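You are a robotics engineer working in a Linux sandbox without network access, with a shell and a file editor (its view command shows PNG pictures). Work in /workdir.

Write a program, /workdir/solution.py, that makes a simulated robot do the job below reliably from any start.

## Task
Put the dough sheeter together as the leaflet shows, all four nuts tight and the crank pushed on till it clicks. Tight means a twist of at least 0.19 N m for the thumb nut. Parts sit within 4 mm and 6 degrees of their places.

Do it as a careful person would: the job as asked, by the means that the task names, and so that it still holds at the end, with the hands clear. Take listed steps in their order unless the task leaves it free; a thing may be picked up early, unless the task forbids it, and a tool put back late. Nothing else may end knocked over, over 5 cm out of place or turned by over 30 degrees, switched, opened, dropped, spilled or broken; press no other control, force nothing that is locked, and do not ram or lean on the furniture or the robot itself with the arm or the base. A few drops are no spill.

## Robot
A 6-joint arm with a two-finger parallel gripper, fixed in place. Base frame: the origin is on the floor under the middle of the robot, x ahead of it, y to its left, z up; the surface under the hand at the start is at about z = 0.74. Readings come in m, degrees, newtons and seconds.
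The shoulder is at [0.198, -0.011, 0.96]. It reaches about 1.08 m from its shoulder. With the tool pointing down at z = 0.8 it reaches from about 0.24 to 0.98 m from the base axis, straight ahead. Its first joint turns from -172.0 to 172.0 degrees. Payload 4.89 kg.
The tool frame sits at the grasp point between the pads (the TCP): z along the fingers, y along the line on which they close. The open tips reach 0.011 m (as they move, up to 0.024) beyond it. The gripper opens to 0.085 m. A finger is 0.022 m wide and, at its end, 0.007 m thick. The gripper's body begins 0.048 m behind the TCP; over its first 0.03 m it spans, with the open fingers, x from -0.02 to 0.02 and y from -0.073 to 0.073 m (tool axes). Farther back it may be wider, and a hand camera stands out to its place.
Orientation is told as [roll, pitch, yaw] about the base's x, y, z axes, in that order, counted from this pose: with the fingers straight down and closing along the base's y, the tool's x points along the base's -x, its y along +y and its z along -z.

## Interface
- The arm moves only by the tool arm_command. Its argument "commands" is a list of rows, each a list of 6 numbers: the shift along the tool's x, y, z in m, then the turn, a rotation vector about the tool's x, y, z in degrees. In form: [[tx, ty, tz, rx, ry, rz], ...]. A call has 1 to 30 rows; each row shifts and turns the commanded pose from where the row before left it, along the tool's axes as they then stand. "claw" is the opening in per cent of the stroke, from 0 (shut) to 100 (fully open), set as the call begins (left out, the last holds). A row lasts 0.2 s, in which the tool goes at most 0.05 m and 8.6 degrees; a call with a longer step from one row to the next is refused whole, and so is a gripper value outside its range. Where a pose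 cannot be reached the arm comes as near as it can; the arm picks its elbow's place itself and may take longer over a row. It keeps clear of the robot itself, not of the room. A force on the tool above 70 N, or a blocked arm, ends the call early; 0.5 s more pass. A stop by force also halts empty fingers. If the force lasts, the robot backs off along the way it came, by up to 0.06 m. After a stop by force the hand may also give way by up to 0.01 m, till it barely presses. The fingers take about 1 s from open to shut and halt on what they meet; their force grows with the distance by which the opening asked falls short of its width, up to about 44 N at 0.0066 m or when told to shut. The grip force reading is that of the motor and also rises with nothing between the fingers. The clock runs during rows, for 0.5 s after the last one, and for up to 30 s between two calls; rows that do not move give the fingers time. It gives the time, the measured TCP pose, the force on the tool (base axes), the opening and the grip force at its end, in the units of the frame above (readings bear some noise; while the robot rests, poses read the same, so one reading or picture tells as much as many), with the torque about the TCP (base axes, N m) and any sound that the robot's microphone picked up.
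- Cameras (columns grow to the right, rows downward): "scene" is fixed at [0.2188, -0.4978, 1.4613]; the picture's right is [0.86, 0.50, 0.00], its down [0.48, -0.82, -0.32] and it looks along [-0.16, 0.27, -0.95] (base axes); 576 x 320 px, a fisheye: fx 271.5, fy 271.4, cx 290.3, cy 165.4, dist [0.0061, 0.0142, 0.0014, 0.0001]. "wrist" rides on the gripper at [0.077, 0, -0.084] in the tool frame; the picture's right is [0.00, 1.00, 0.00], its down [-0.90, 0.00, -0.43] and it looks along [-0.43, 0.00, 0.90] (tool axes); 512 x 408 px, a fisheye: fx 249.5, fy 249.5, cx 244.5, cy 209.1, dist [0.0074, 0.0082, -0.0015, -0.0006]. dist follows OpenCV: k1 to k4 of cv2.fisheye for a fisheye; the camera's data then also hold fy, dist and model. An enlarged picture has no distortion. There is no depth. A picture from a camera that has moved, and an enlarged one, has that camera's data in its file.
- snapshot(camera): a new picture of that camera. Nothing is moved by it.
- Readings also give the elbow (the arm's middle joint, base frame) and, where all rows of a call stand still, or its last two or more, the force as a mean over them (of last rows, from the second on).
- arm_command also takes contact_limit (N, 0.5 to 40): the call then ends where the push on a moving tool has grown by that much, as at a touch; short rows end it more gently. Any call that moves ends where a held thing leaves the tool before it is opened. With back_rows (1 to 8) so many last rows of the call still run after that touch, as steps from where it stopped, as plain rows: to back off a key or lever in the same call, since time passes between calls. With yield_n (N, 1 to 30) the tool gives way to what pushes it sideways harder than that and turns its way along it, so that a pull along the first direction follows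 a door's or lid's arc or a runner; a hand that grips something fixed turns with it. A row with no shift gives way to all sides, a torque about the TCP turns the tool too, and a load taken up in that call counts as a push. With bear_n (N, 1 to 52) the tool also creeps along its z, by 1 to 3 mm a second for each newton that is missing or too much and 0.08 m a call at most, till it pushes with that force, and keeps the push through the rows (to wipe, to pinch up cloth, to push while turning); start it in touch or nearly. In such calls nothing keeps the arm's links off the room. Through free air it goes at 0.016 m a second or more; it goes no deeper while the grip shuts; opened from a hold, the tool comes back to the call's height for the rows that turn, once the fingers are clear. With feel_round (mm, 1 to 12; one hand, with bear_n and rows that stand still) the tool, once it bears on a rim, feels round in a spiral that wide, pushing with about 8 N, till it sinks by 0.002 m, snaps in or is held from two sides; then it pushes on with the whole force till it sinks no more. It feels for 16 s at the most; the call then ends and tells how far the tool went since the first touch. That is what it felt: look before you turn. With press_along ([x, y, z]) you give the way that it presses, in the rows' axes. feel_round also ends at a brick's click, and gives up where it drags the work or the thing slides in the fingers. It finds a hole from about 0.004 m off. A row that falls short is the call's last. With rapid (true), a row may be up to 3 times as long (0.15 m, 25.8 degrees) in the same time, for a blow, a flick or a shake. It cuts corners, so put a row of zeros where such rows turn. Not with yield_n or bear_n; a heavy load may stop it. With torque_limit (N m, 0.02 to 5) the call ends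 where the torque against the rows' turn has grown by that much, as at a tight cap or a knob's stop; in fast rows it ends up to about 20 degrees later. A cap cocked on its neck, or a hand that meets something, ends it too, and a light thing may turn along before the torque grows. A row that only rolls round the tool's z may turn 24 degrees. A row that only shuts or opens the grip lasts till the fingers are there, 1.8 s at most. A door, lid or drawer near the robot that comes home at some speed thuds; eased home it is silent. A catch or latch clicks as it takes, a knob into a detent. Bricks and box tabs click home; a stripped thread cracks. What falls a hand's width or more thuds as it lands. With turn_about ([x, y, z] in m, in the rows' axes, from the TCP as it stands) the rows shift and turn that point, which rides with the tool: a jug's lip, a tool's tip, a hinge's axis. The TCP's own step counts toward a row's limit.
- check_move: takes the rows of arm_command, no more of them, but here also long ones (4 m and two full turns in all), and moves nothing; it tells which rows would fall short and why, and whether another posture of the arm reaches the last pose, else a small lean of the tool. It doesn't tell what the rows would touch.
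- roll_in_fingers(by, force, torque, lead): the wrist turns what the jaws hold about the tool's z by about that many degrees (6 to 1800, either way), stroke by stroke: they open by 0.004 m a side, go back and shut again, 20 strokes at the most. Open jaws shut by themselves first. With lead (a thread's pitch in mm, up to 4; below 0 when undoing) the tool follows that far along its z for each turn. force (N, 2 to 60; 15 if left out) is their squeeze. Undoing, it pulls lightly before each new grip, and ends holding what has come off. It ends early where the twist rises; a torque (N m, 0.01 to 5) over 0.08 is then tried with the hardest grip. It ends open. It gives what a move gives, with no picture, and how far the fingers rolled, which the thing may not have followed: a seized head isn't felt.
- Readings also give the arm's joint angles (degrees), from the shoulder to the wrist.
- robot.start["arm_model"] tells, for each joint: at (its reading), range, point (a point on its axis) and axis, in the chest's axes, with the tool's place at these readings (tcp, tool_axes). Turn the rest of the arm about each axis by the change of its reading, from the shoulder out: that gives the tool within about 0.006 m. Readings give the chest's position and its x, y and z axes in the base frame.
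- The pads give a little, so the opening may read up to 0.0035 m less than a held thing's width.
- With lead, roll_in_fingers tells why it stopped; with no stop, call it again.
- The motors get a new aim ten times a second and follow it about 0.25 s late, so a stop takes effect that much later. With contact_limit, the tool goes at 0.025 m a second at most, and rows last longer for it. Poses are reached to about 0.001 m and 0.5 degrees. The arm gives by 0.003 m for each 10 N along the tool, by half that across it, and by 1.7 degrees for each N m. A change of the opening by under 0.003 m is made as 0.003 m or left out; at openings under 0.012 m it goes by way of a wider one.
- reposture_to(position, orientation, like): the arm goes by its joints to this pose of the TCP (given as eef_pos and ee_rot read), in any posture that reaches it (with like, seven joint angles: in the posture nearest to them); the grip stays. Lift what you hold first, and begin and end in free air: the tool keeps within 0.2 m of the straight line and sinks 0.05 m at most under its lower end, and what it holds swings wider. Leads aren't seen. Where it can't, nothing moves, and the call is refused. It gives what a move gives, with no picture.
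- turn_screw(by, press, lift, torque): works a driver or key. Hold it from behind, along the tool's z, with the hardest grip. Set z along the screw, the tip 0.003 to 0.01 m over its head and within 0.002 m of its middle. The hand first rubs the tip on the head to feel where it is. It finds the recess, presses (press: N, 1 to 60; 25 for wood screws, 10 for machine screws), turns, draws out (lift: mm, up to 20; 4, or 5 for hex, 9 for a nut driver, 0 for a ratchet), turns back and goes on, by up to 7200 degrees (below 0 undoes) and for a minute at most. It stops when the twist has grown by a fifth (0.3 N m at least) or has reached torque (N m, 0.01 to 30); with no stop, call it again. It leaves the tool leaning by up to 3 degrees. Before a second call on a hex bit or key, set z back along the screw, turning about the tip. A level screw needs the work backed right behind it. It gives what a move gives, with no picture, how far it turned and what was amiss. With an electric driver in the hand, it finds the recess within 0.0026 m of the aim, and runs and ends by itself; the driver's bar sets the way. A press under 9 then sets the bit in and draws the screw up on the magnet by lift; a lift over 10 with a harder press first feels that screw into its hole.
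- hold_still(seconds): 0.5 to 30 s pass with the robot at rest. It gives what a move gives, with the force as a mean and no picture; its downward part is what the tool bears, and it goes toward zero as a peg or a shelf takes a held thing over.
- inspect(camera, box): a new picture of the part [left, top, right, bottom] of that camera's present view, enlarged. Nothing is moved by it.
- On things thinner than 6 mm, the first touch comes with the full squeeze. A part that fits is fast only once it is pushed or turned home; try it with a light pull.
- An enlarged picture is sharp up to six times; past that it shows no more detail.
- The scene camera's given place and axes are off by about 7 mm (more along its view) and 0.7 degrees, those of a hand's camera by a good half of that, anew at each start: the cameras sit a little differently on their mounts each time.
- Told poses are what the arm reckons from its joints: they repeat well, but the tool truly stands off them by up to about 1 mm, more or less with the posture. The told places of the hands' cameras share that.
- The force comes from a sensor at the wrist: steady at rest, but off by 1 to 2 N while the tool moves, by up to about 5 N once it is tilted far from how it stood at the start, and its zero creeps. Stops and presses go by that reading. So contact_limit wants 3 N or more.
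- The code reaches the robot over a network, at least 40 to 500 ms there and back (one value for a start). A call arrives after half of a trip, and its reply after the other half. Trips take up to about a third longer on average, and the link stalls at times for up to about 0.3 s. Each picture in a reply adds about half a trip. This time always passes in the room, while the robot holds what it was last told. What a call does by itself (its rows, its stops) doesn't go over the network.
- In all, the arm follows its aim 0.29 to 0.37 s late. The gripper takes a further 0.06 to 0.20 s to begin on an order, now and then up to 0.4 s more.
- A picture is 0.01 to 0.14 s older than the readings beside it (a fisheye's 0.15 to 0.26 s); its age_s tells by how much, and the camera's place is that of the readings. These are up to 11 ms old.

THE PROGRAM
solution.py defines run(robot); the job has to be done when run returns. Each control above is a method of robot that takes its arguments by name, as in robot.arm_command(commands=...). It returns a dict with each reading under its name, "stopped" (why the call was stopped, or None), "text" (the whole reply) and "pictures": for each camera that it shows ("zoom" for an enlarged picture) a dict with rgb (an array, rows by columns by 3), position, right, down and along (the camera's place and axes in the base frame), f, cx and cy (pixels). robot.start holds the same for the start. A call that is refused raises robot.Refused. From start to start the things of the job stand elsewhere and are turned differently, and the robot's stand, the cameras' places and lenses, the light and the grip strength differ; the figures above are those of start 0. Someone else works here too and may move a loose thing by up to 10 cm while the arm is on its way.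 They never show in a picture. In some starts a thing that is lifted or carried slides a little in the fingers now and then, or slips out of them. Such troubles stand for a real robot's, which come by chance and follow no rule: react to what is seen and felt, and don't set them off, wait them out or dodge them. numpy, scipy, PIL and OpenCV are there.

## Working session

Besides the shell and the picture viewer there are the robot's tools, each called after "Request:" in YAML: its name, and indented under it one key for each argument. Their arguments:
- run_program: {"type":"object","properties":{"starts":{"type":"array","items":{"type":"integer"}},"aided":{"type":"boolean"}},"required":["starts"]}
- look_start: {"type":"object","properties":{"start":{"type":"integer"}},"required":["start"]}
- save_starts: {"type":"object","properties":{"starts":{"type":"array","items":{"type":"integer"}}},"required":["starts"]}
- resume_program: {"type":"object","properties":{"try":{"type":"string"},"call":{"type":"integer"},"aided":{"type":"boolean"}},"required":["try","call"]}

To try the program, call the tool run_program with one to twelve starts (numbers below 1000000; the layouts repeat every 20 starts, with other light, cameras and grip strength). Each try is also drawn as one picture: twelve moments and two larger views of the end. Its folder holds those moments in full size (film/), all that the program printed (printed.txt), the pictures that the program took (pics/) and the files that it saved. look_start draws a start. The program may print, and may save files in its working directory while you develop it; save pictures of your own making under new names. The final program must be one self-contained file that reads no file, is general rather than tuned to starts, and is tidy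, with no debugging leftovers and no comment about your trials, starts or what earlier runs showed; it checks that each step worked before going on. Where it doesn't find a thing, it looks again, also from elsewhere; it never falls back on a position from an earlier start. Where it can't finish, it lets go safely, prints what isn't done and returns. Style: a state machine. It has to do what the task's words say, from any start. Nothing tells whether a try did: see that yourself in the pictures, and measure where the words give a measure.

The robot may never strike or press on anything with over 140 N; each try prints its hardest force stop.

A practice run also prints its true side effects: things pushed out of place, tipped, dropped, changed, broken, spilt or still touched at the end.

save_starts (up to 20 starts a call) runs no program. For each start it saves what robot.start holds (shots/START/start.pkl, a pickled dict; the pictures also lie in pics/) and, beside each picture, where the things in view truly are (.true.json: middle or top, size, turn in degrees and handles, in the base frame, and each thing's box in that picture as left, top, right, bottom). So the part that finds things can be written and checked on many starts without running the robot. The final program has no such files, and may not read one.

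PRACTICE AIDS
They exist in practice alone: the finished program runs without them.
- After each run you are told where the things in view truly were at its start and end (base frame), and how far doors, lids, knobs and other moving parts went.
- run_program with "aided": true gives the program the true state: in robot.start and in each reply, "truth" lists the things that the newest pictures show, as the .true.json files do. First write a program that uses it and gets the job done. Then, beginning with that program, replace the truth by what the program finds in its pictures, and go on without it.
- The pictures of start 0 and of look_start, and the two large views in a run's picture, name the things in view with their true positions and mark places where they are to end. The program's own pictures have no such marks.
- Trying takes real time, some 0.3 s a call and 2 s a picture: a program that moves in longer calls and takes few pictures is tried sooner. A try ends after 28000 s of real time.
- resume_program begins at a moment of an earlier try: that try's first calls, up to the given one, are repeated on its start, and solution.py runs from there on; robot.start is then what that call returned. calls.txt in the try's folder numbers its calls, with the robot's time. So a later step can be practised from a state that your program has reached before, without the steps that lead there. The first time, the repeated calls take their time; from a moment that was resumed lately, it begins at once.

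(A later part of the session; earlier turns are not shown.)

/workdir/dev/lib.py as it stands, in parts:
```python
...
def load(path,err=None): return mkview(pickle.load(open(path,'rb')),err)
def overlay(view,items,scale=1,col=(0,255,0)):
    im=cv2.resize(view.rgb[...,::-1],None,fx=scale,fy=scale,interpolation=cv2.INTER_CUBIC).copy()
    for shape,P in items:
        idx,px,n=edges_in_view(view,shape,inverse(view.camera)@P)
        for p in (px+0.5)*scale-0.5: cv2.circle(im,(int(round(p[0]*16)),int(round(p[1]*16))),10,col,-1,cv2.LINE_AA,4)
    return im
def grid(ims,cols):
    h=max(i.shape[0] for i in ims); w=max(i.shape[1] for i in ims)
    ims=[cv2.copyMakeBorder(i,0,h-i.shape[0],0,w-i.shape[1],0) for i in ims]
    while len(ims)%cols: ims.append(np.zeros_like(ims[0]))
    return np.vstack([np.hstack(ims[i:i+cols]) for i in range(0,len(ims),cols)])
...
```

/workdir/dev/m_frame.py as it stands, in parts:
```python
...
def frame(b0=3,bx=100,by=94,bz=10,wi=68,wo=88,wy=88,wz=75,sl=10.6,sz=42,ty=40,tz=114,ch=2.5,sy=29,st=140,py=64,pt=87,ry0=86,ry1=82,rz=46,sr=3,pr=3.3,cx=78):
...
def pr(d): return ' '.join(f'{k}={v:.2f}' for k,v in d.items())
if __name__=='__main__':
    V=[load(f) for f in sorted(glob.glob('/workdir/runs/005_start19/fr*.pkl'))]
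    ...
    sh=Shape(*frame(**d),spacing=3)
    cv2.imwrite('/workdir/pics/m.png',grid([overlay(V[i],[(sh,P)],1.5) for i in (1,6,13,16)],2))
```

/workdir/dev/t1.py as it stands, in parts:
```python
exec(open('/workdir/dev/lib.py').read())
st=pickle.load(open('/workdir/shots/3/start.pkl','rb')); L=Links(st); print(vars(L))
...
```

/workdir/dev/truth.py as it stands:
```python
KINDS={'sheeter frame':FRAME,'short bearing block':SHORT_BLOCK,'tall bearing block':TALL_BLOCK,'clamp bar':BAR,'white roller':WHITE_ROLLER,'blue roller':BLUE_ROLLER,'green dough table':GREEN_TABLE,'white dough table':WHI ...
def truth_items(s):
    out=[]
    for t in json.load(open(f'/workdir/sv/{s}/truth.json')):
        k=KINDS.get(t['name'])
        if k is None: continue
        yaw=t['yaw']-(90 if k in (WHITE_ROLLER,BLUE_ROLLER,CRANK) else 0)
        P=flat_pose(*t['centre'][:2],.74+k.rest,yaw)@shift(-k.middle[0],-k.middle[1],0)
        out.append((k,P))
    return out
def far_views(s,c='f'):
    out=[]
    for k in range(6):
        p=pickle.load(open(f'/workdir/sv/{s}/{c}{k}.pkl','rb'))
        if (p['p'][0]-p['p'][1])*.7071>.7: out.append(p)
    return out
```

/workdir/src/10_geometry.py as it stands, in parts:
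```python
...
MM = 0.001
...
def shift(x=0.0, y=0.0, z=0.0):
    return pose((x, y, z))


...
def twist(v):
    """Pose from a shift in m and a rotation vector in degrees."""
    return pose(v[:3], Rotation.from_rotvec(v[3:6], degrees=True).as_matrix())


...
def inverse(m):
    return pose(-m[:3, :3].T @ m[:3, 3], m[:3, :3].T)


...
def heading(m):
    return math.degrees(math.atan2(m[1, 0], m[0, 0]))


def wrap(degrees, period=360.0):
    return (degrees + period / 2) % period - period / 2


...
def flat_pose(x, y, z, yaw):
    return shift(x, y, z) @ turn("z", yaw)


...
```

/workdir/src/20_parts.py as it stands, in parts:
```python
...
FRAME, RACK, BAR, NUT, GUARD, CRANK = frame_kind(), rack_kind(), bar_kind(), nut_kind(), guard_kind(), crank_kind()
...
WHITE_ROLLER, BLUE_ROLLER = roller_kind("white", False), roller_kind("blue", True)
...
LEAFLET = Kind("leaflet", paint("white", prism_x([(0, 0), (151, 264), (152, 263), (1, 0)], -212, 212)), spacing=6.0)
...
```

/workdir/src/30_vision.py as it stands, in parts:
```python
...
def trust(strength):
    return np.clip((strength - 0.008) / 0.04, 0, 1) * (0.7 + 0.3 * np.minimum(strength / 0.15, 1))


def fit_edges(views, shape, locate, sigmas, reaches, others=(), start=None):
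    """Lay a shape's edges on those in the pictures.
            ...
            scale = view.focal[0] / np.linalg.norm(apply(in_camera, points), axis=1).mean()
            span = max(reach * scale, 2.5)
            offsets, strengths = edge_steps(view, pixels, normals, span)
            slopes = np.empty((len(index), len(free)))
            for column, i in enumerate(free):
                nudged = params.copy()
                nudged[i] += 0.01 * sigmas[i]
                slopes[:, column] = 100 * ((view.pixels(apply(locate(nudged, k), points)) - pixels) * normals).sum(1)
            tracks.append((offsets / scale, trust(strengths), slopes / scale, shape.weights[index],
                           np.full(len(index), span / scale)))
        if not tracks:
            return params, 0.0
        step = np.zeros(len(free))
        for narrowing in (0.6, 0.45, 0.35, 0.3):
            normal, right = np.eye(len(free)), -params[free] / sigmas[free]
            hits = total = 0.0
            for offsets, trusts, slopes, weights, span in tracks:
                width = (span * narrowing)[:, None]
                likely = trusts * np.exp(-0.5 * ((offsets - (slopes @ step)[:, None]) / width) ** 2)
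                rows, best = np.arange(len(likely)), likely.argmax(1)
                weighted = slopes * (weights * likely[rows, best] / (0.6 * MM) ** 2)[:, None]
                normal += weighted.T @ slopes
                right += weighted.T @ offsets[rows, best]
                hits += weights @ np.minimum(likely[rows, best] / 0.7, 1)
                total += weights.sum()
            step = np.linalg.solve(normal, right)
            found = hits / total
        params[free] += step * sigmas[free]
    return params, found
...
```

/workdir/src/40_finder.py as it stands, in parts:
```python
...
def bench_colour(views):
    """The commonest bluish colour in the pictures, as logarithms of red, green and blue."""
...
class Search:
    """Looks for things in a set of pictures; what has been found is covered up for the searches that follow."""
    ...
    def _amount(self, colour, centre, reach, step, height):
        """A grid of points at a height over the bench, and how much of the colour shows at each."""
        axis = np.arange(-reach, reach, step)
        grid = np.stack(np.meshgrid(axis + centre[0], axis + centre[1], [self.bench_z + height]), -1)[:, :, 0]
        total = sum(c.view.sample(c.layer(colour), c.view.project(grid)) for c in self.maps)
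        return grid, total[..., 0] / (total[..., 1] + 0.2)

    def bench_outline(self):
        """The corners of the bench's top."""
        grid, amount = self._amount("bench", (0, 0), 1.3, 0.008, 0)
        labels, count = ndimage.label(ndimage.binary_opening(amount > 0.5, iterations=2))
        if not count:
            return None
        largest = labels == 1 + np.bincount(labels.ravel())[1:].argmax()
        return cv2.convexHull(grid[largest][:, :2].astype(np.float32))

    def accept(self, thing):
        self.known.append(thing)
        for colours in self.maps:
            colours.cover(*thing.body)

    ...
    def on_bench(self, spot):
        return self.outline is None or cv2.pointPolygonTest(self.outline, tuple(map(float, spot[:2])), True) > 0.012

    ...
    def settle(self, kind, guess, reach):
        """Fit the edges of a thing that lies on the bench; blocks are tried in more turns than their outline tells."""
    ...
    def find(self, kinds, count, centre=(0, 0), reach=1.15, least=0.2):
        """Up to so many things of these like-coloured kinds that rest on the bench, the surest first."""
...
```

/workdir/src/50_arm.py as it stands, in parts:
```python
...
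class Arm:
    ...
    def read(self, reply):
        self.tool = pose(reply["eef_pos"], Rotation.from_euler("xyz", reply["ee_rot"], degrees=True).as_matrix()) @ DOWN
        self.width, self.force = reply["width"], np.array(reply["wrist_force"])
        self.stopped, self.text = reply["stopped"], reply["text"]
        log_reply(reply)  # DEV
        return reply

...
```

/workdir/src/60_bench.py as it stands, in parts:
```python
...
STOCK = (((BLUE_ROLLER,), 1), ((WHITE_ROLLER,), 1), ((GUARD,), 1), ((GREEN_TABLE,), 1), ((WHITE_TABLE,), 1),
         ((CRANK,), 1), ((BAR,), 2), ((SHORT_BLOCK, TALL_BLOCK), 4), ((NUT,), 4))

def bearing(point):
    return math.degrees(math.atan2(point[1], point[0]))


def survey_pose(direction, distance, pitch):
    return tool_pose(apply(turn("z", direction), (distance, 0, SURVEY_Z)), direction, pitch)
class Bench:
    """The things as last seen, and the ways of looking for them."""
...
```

Request:
run_program:
  starts: [19]

```text
start 19: the program ran to its end; ended at 48 s after 40 calls; force stops 0; side effects: none; picture: runs/010_start19/film.png
truly, at the start (base frame, m): sheeter frame middle [0.434, -0.428, 0.811], turned -133.0 degrees; short bearing block middle [0.449, -0.08, 0.752], turned 29.0 degrees; tall bearing block middle [0.392, -0.191, 0.763], turned -150.0 degrees; clamp bar middle [0.632, -0.248, 0.751], turned -30.0 degrees; short bearing block middle [0.303, -0.554, 0.752], turned 4.0 degrees; tall bearing block middle [0.051, -0.491, 0.763], turned 50.0 degrees; clamp bar middle [0.248, -0.411, 0.751], turned 114.0 degrees; white roller middle [0.601, -0.178, 0.771], turned -50.0 degrees; blue roller middle [0.542, -0.117, 0.771], turned -50.0 degrees; green dough table middle [0.804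, -0.242, 0.753], turned -108.0 degrees; white dough table middle [0.171, -0.619, 0.753], turned 57.0 degrees; finger guard middle [0.088, -0.541, 0.756], turned -135.0 degrees; thumb nut middle [0.377, -0.582, 0.749], turned 118.0 degrees; thumb nut middle [0.493, -0.569, 0.749], turned -123.0 degrees; thumb nut middle [0.396, -0.638, 0.749], turned -161.0 degrees; thumb nut middle [0.145, -0.399, 0.749], turned -121.0 degrees
truly, at the end (base frame, m): sheeter frame middle [0.434, -0.428, 0.811], turned -133.0 degrees; short bearing block middle [0.449, -0.08, 0.752], turned 29.0 degrees; tall bearing block middle [0.392, -0.191, 0.763], turned -150.0 degrees; clamp bar middle [0.632, -0.248, 0.751], turned -30.0 degrees; short bearing block middle [0.303, -0.554, 0.752], turned 4.0 degrees; tall bearing block middle [0.051, -0.491, 0.763], turned 50.0 degrees; clamp bar middle [0.248, -0.411, 0.751], turned 114.0 degrees; white roller middle [0.601, -0.178, 0.771], turned -50.0 degrees; blue roller middle [0.542, -0.117, 0.771], turned -50.0 degrees; green dough table middle [0.804, -0.242, 0.753], turned -108.0 degrees; white dough table middle [0.171, -0.619, 0.753], turned 57.0 degrees; finger guard middle [0.088, -0.541, 0.756], turned -135.0 degrees; thumb nut middle [0.377, -0.582, 0.749], turned 118.0 degrees; thumb nut middle [0.493, -0.569, 0.749], turned -123.0 degrees; thumb nut middle [0.396, -0.638, 0.749], turned -161.0 degrees; thumb nut middle [0.145, -0.399, 0.749], turned -121.0 degrees
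True 1 (437.9 -425.5 740.0 | -132.9 tilt 0.0)
True [-1.61 -2.09  4.25 -0.11 -0.13  0.01] (433.9 -428.4 739.7 | -133.0 tilt 0.0)
```

```bash
cd /workdir; cat >> src/60_bench.py <<'E'

    def search(self, views, known):
        return Search(views, self.colour, self.z, self.outline, known)

    def take_stock(self, views):
        """Find the leaflet, the roller rest and every loose part in the survey's pictures."""
        self.outline = self.search(views, ()).bench_outline()
        search = self.search(views, [self.frame])
        self.fixtures = search.find((LEAFLET,), 1, least=0.12)
        self.loose = [thing for kinds, count in STOCK for thing in search.find(kinds, count)]
        rollers = [thing.place for thing in self.loose if thing.kind in (WHITE_ROLLER, BLUE_ROLLER)]
        if len(rollers) == 2:
            between = flat_pose(*(rollers[0][:2, 3] + rollers[1][:2, 3]) / 2, self.z, heading(rollers[0]))
            self.fixtures.append(search.settle(RACK, between, 4 * MM))
E
cat > dev/t2.py <<'E'
exec(open('/workdir/dev/lib.py').read()); exec(open('/workdir/dev/truth.py').read())
from multiprocessing import Pool
def one(s):
    t0=time.time(); items=truth_items(s); V=[load(f'/workdir/sv/{s}/f{k}.pkl') for k in range(6)]
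    b=Bench(None); b.colour=bench_colour(V); b.frame=b.search(V,()).find((FRAME,),1,least=.25)[0]; g=b.frame.place
    p,sc=fit_edges(V,FRAME.shape,lambda p,k: inverse(V[k].told@twist(p[6:]))@g@twist(p[:6]),(0.02,0.02,MM/5,0,0,3)+(0.005,)*3+(0.5,)*3,np.array([10,8,6,4,3,2,1.5,1])*MM)
    b.frame.place=g@twist(p[:6])
    for v in V: v.camera=v.told@twist(p[6:])
    t1=time.time()
    b.take_stock(V); out=f'{s} n={len(b.loose)} fr {b.frame.score:.2f} '; last=None
    for th in b.fixtures+b.loose:
        kind=th.kind; T=[Q for k,Q in items if k is kind]; e=''
        if T:
            Q=min(T,key=lambda Q:np.linalg.norm(Q[:2,3]-th.place[:2,3])); d=np.linalg.norm(Q[:2,3]-th.place[:2,3])*1000; a=wrap(heading(Q)-heading(th.place),kind.period or 1e-6)
            if d>4 or abs(a)>5: e=f'!!{d:.0f},{a:.0f}'
        out+=(f'|{kind.name[:4]} ' if kind is not last else '')+f'{th.score*100:.0f}{e} '; last=kind
    v=min(V,key=lambda v:np.linalg.norm(v.tool[:2,3]-(.51,-.51)))
    return out+f' {t1-t0:.0f}+{time.time()-t1:.0f}s',overlay(v,[t.body for t in b.fixtures+b.loose],1,(255,0,255))
if __name__=='__main__':
    cv2.setNumThreads(1)
    R=Pool(2).map(one,[int(a) for a in sys.argv[1:]] or range(20))
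    for o,_ in R: print(o)
    cv2.imwrite('/workdir/pics/m.png',cv2.resize(grid([i for _,i in R],5),None,fx=.75,fy=.75,interpolation=cv2.INTER_AREA))
E
OMP_NUM_THREADS=1 python3 dev/t2.py
```

```text
0 n=16 fr 0.48 |leaf 87 |roll 78 |blue 77!!9,0 |whit 76!!8,-0 |fing 77!!7,1 |gree 77!!9,-1 |whit 82!!7,-0 |cran 64 |clam 68!!8,0 78!!7,-1 |tall 68!!7,-1 68!!7,-1 |shor 65!!8,-0 63!!8,-0 |thum 77!!7,-0 71!!8,-0 77!!7,-0 70!!8,-0  2+10s
1 n=16 fr 0.51 |leaf 30 |roll 83 |blue 81!!36,0 |whit 80!!36,0 |fing 80!!37,0 |gree 76!!36,-0 |whit 85!!38,0 |cran 72 |clam 79!!37,-0 84!!37,0 |shor 66!!37,1 |tall 69!!37,3 70!!37,-2 |shor 65!!37,2 |thum 80!!37,0 78!!36,0 71!!36,-0 58!!36,0  2+11s
2 n=16 fr 0.64 |leaf 29 |roll 81 |blue 81!!7,0 |whit 82!!7,0 |fing 87!!8,0 |gree 85!!9,0 |whit 81!!8,-0 |cran 78 |clam 79!!8,1 67!!8,-1 |shor 63!!9,0 65!!9,1 |tall 67!!8,0 62!!8,1 |thum 74!!8,-0 76!!8,-0 77!!7,-0 70!!8,-0  2+12s
3 n=16 fr 0.48 |leaf 86 |roll 63 |blue 70!!12,-0 |whit 62!!20,-0 |fing 69!!9,-0 |gree 70!!13,-0 |whit 70!!8,0 |cran 59 |clam 76!!11,0 61!!11,1 |shor 57!!12,2 56!!11,2 |tall 53!!11,13 53!!11,-5 |thum 65!!10,0 62!!11,-0 58!!11,-0 56!!11,-0  2+10s
4 n=16 fr 0.48 |leaf 50 |roll 78 |blue 82!!25,-0 |whit 83!!25,-0 |fing 81!!22,-0 |gree 81!!24,-0 |whit 81!!22,-0 |cran 70 |clam 78!!23,0 67!!23,0 |shor 64!!23,0 |tall 65!!24,1 |shor 61!!24,0 |tall 60!!24,3 |thum 75!!22,0 76!!23,0 68!!23,0 60!!23,0  2+10s
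5 n=16 fr 0.49 |leaf 20 |roll 70 |blue 73!!5,0 |whit 75!!4,-0 |fing 81 |gree 80 |whit 76 |cran 64 |clam 82 69 |tall 59 |shor 52 54 |tall 51!!5,2 |thum 74 66 71 61  2+10s
6 n=16 fr 0.53 |roll 78 |blue 79!!16,0 |whit 77!!15,-0 |fing 70!!13,-0 |gree 79!!16,-1 |whit 79!!14,-0 |cran 65 |clam 83!!15,0 81!!14,-1 |tall 63!!15,4 |shor 59!!14,0 60!!15,1 |tall 61!!14,1 |thum 74!!14,0 72!!14,-0 66!!14,-0 61!!14,0  2+11s
7 n=16 fr 0.56 |roll 70 |blue 74!!39,0 |whit 72!!39,0 |fing 83!!37,0 |gree 75!!38,-0 |whit 80!!37,-0 |cran 65 |clam 76!!38,-0 74!!38,-0 |shor 56!!38,-3 |tall 60!!37,-2 55!!37,0 |shor 53!!38,-4 |thum 67!!38,-0 64!!38,-0 62!!38,0 57!!38,0  2+11s
8 n=16 fr 0.52 |leaf 37 |roll 77 |blue 74 |whit 76 |fing 83 |gree 78 |whit 81 |cran 68 |clam 77 83 |tall 67 67 |shor 60 59 |thum 68 63 63 60  2+13s
9 n=16 fr 0.72 |leaf 29 |roll 80 |blue 80 |whit 79 |fing 76 |gree 79 |whit 84 |cran 72 |clam 78 86 |shor 59 62 |tall 65 63 |thum 74 73 72 67  2+12s
10 n=16 fr 0.66 |leaf 81 |roll 75 |blue 80!!17,0 |whit 81!!17,0 |fing 68!!19,-0 |gree 80!!16,-0 |whit 82!!19,0 |cran 63 |clam 84!!18,0 79!!17,-0 |tall 67!!18,1 |shor 64!!18,-1 59!!18,-0 |tall 64!!18,0 |thum 76!!18,0 74!!17,-0 70!!18,-0 66!!18,-0  2+10s
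11 n=16 fr 0.70 |leaf 76 |roll 76 |blue 82!!5,0 |whit 81!!5,0 |fing 84!!6,-0 |gree 84!!5,0 |whit 81!!5,0 |cran 72 |clam 80!!6,-0 81!!5,-0 |shor 66!!6,1 61!!5,-3 |tall 63!!6,-0 58!!5,-3 |thum 77!!5,0 79!!5,-0 69!!5,0 68!!5,-0  2+11s
12 n=16 fr 0.67 |leaf 73 |roll 76 |blue 83!!7,0 |whit 84!!8,-0 |fing 84!!7,-0 |gree 86!!8,-0 |whit 85!!8,0 |cran 71 |clam 89!!8,-0 79!!7,0 |shor 66!!7,-3 66!!8,-0 |tall 68!!8,-4 67!!7,-0 |thum 77!!8,-0 77!!7,0 79!!8,0 76!!8,-0  2+11s
13 n=16 fr 0.60 |leaf 76 |roll 78 |blue 76!!21,-0 |whit 79!!22,-0 |fing 79!!19,-0 |gree 80!!20,0 |whit 83!!18,-0 |cran 67 |clam 81!!19,0 74!!20,-1 |shor 63!!19,1 62!!19,2 |tall 60!!19,-0 61!!20,-1 |thum 74!!19,0 77!!19,-0 73!!20,-0 77!!19,0  2+11s
14 n=16 fr 0.72 |roll 73 |blue 79!!30,-0 |whit 77!!30,-0 |fing 82!!28,-0 |gree 73!!30,-0 |whit 86!!28,0 |cran 71 |clam 77!!29,0 83!!28,1 |tall 65!!28,3 |shor 62!!29,3 |tall 67!!27,1 |shor 61!!29,11 |thum 72!!28,0 67!!29,-0 65!!28,-0 58!!29,-0  2+13s
15 n=16 fr 0.41 |roll 54 |blue 57!!22,0 |whit 61!!23,0 |fing 77!!13,-0 |gree 79!!15,-0 |whit 66!!14,-0 |cran 63!!13,-0 |clam 63!!14,0 70!!14,0 |tall 58!!13,-2 56!!14,1 |shor 54!!14,1 53!!14,2 |thum 67!!14,-0 63!!13,-0 63!!13,-0 59!!16,-0  2+13s
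16 n=16 fr 0.77 |leaf 36 |roll 84 |blue 82!!7,0 |whit 84!!8,0 |fing 81!!7,0 |gree 82!!8,-0 |whit 86!!6,0 |cran 74 |clam 86!!7,-1 84!!7,0 |tall 68!!7,1 |shor 65!!6,2 |tall 65!!6,-2 |shor 64!!7,0 |thum 77!!6,0 79!!6,0 72!!7,0 68!!7,0  2+11s
17 n=16 fr 0.68 |leaf 25 |roll 81 |blue 80 |whit 80 |fing 82 |gree 82 |whit 81 |cran 76 |clam 86 86 |shor 65 67 |tall 65 66 |thum 70 69 70 67  2+14s
18 n=16 fr 0.44 |roll 76 |blue 78!!16,0 |whit 79!!16,0 |fing 82!!15,-0 |gree 83!!16,-1 |whit 79!!15,-0 |cran 72 |clam 76!!15,-0 79!!14,-0 |tall 67!!15,-3 62!!14,0 |shor 58!!16,3 63!!15,0 |thum 68!!15,0 69!!15,-0 75!!15,-0 67!!15,0  2+12s
19 n=16 fr 0.59 |roll 73 |blue 76!!5,1 |whit 75 |fing 75 |gree 80 |whit 77 |cran 64 |clam 79 79 |tall 65 63 |shor 59 58 |thum 77 74 70 69  2+12s
```

View /workdir/pics/m.png

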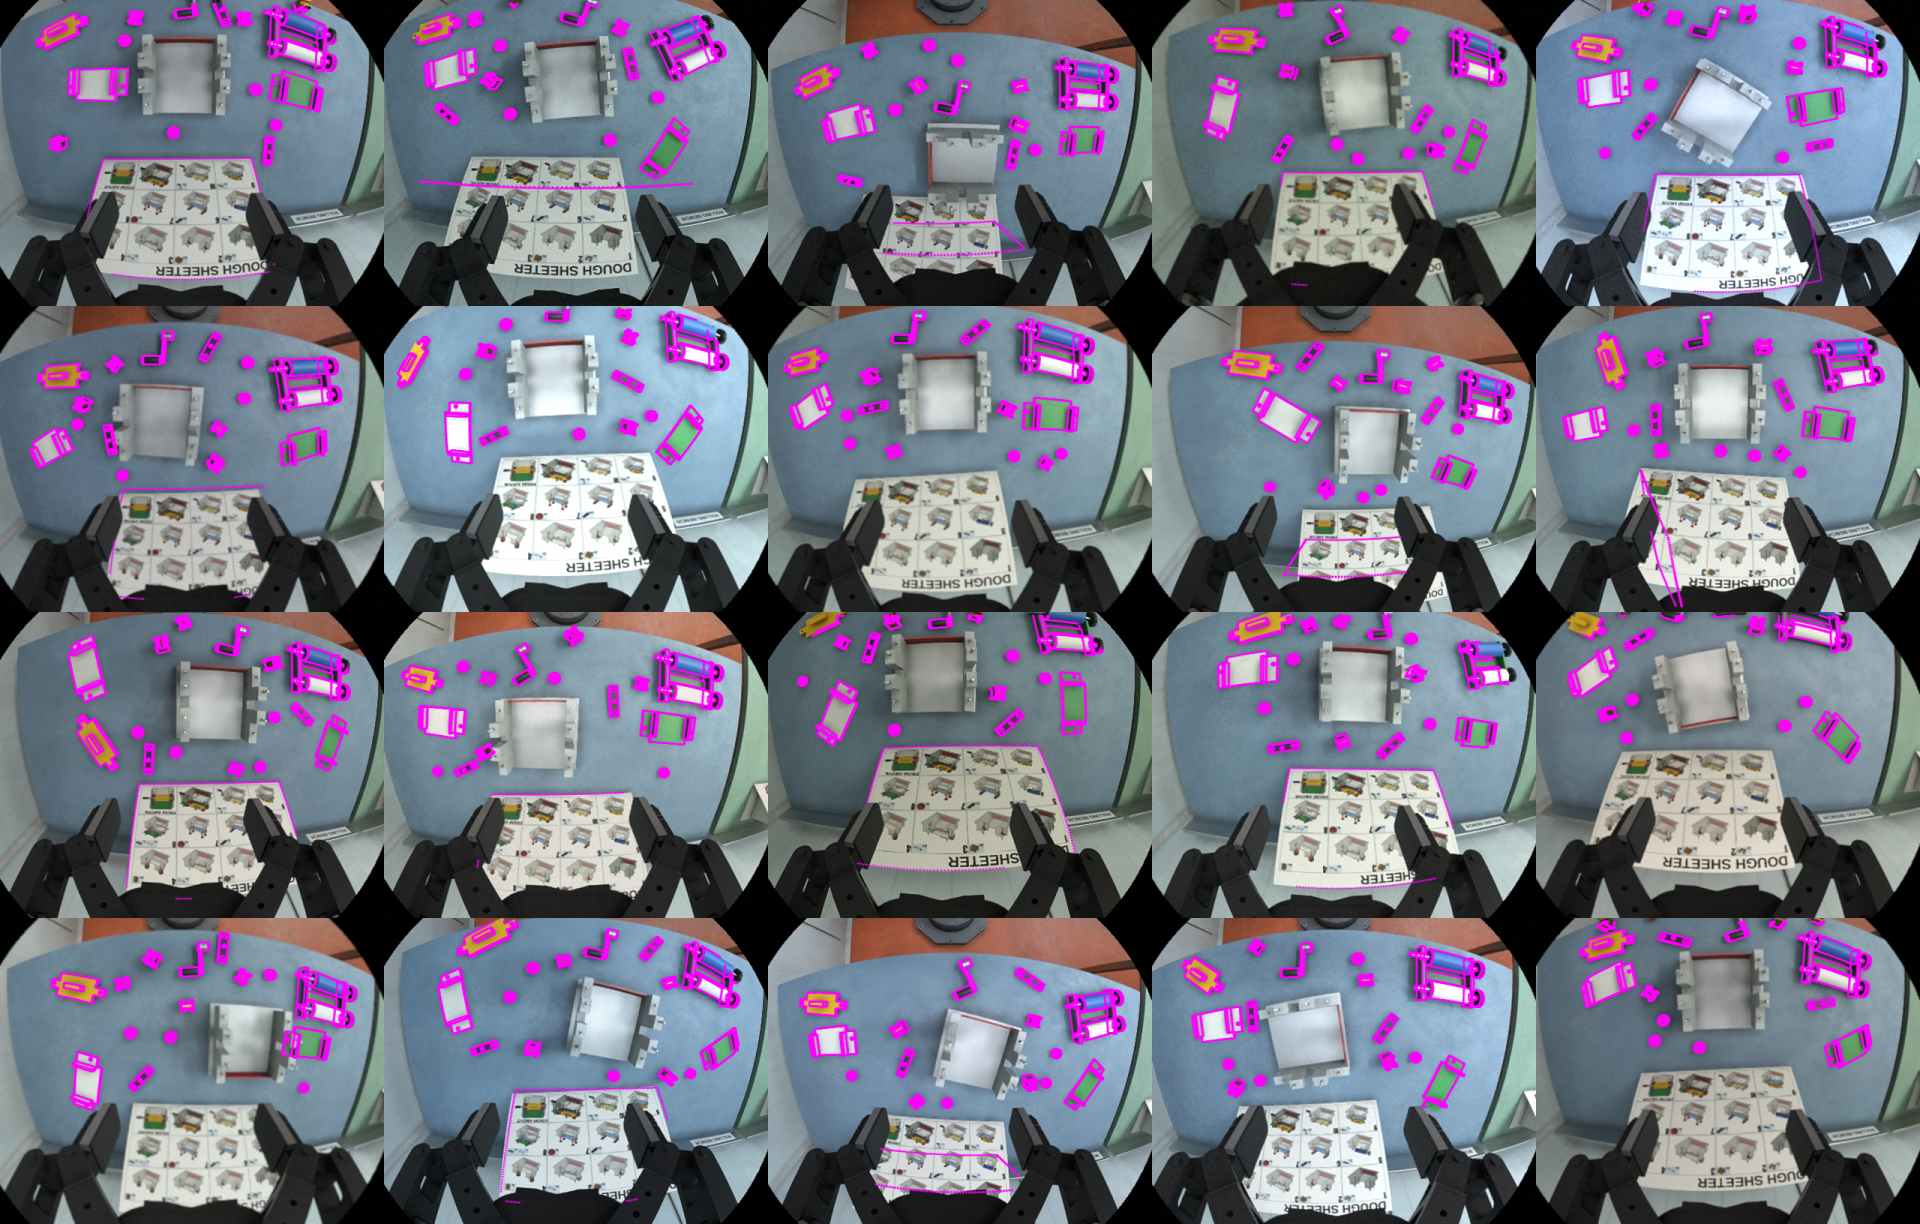

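```bash
cd /workdir; python3 - <<'E'
s=open('src/30_vision.py').read()
s=s.replace('''            tracks.append((offsets / scale, trust(strengths), slopes / scale, shape.weights[index],
                           np.full(len(index), span / scale)))''','''            noise = math.hypot(0.2 * MM, 0.3 / scale)
            tracks.append((offsets / scale, trust(strengths), slopes / scale, shape.weights[index], span / scale, noise))''')
s=s.replace('''            for offsets, trusts, slopes, weights, span in tracks:
                width = (span * narrowing)[:, None]
                likely = trusts * np.exp(-0.5 * ((offsets - (slopes @ step)[:, None]) / width) ** 2)''','''            for offsets, trusts, slopes, weights, span, noise in tracks:
                likely = trusts * np.exp(-0.5 * ((offsets - (slopes @ step)[:, None]) / (span * narrowing)) ** 2)''')
s=s.replace('''                weighted = slopes * (weights * likely[rows, best] / (0.6 * MM) ** 2)[:, None]''','''                worth = min(0.3, 40 / weights.sum()) / noise ** 2
                weighted = slopes * (worth * weights * likely[rows, best])[:, None]''')
open('src/30_vision.py','w').write(s)
s=open('src/40_finder.py').read()
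a=s.index("    def bench_outline"); b=s.index("    def accept")
s=s[:a]+'''    def outline_of(self, colour):
        """The corners of the largest patch of a colour in the plane of the bench."""
        grid, amount = self._amount(colour, (0, 0), 1.3, 0.008, 0)
        patch = amount > 0.5
        if self.outline is not None:
            patch[patch] = [self.on_bench(spot) for spot in grid[patch]]
        labels, count = ndimage.label(ndimage.binary_opening(patch))
        if not count:
            return None
        largest = labels == 1 + np.bincount(labels.ravel())[1:].argmax()
        return cv2.convexHull(grid[largest][:, :2].astype(np.float32))

    def find_leaflet(self):
        """The leaflet is the largest white patch; its foot is that patch's long side toward the robot."""
        outline = self.outline_of("white")
        if outline is None:
            return []
        corners = cv2.approxPolyDP(outline, 0.012, True)[:, 0].astype(float)
        a, b = max(zip(corners, np.roll(corners, -1, 0)),
                   key=lambda side: (side[1][0] * side[0][1] - side[0][0] * side[1][1]) / np.linalg.norm(sum(side)))
        guess = flat_pose(*(a + b) / 2, self.bench_z, bearing(b - a))
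        fits = [self.settle(LEAFLET, guess @ shift(x), 0.02) for x in (-0.06, -0.03, 0, 0.03, 0.06)]
        leaflet = self.settle(LEAFLET, max(fits, key=lambda fit: fit.score).place, 5 * MM)
        if leaflet.score < 0.3:
            return []
        self.accept(leaflet)
        return [leaflet]

'''+s[b:]
open('src/40_finder.py','w').write(s)
s=open('src/60_bench.py').read()
s=s.replace('''def bearing(point):
    return math.degrees(math.atan2(point[1], point[0]))


''','')
s=s.replace("self.outline = self.search(views, ()).bench_outline()",'''self.outline = Search(views, self.colour, self.z).outline_of("bench")''')
s=s.replace("search.find((LEAFLET,), 1, least=0.12)","search.find_leaflet()")
open('src/60_bench.py','w').write(s)
s=open('src/10_geometry.py').read()
s=s.replace('''def wrap(''','''def bearing(point):
    return math.degrees(math.atan2(point[1], point[0]))


def wrap(''')
open('src/10_geometry.py','w').write(s)
s=open('dev/t2.py').read()
s=s.replace("(0.02,0.02,MM/5,0,0,3)+(0.005,)*3+(0.5,)*3","(0.0003,0.0003,MM/5,0,0,.3)+(0.005,)*3+(0.5,)*3").replace("g=b.frame.place","g=[Q for k,Q in items if k is FRAME][0]")
s=s.replace("out+=(f'|{kind.name[:4]} '","if e or kind is LEAFLET or th.score<.5: out+=(f'|{kind.name[:4]} '")
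open('dev/t2.py','w').write(s)
E
OMP_NUM_THREADS=1 python3 dev/t2.py
```

```text
0 n=16 fr 0.48 |leaf 82  2+11s
1 n=16 fr 0.52 |leaf 84  2+11s
2 n=16 fr 0.64 |leaf 39  2+13s
3 n=16 fr 0.47 |leaf 87 |tall 55!!2,8  2+11s
4 n=16 fr 0.48 |leaf 75  2+11s
5 n=16 fr 0.51 |leaf 77  2+11s
6 n=16 fr 0.53 |leaf 75  2+12s
7 n=16 fr 0.56 |leaf 87  2+11s
8 n=16 fr 0.52 |leaf 80  2+11s
9 n=16 fr 0.72 |leaf 76  2+12s
10 n=16 fr 0.66 |leaf 83  2+12s
11 n=16 fr 0.70 |leaf 78  2+11s
12 n=16 fr 0.67 |leaf 72  2+11s
13 n=16 fr 0.60 |leaf 86  2+12s
14 n=16 fr 0.72 |leaf 87 |shor 61!!2,12  2+11s
15 n=16 fr 0.41 |leaf 78 |whit 61!!10,0  2+11s
16 n=16 fr 0.77 |leaf 79  2+11s
17 n=16 fr 0.68 |leaf 80  2+11s
18 n=16 fr 0.44 |leaf 83 |gree 67!!6,180  2+11s
19 n=16 fr 0.59 |leaf 82  2+11s
```

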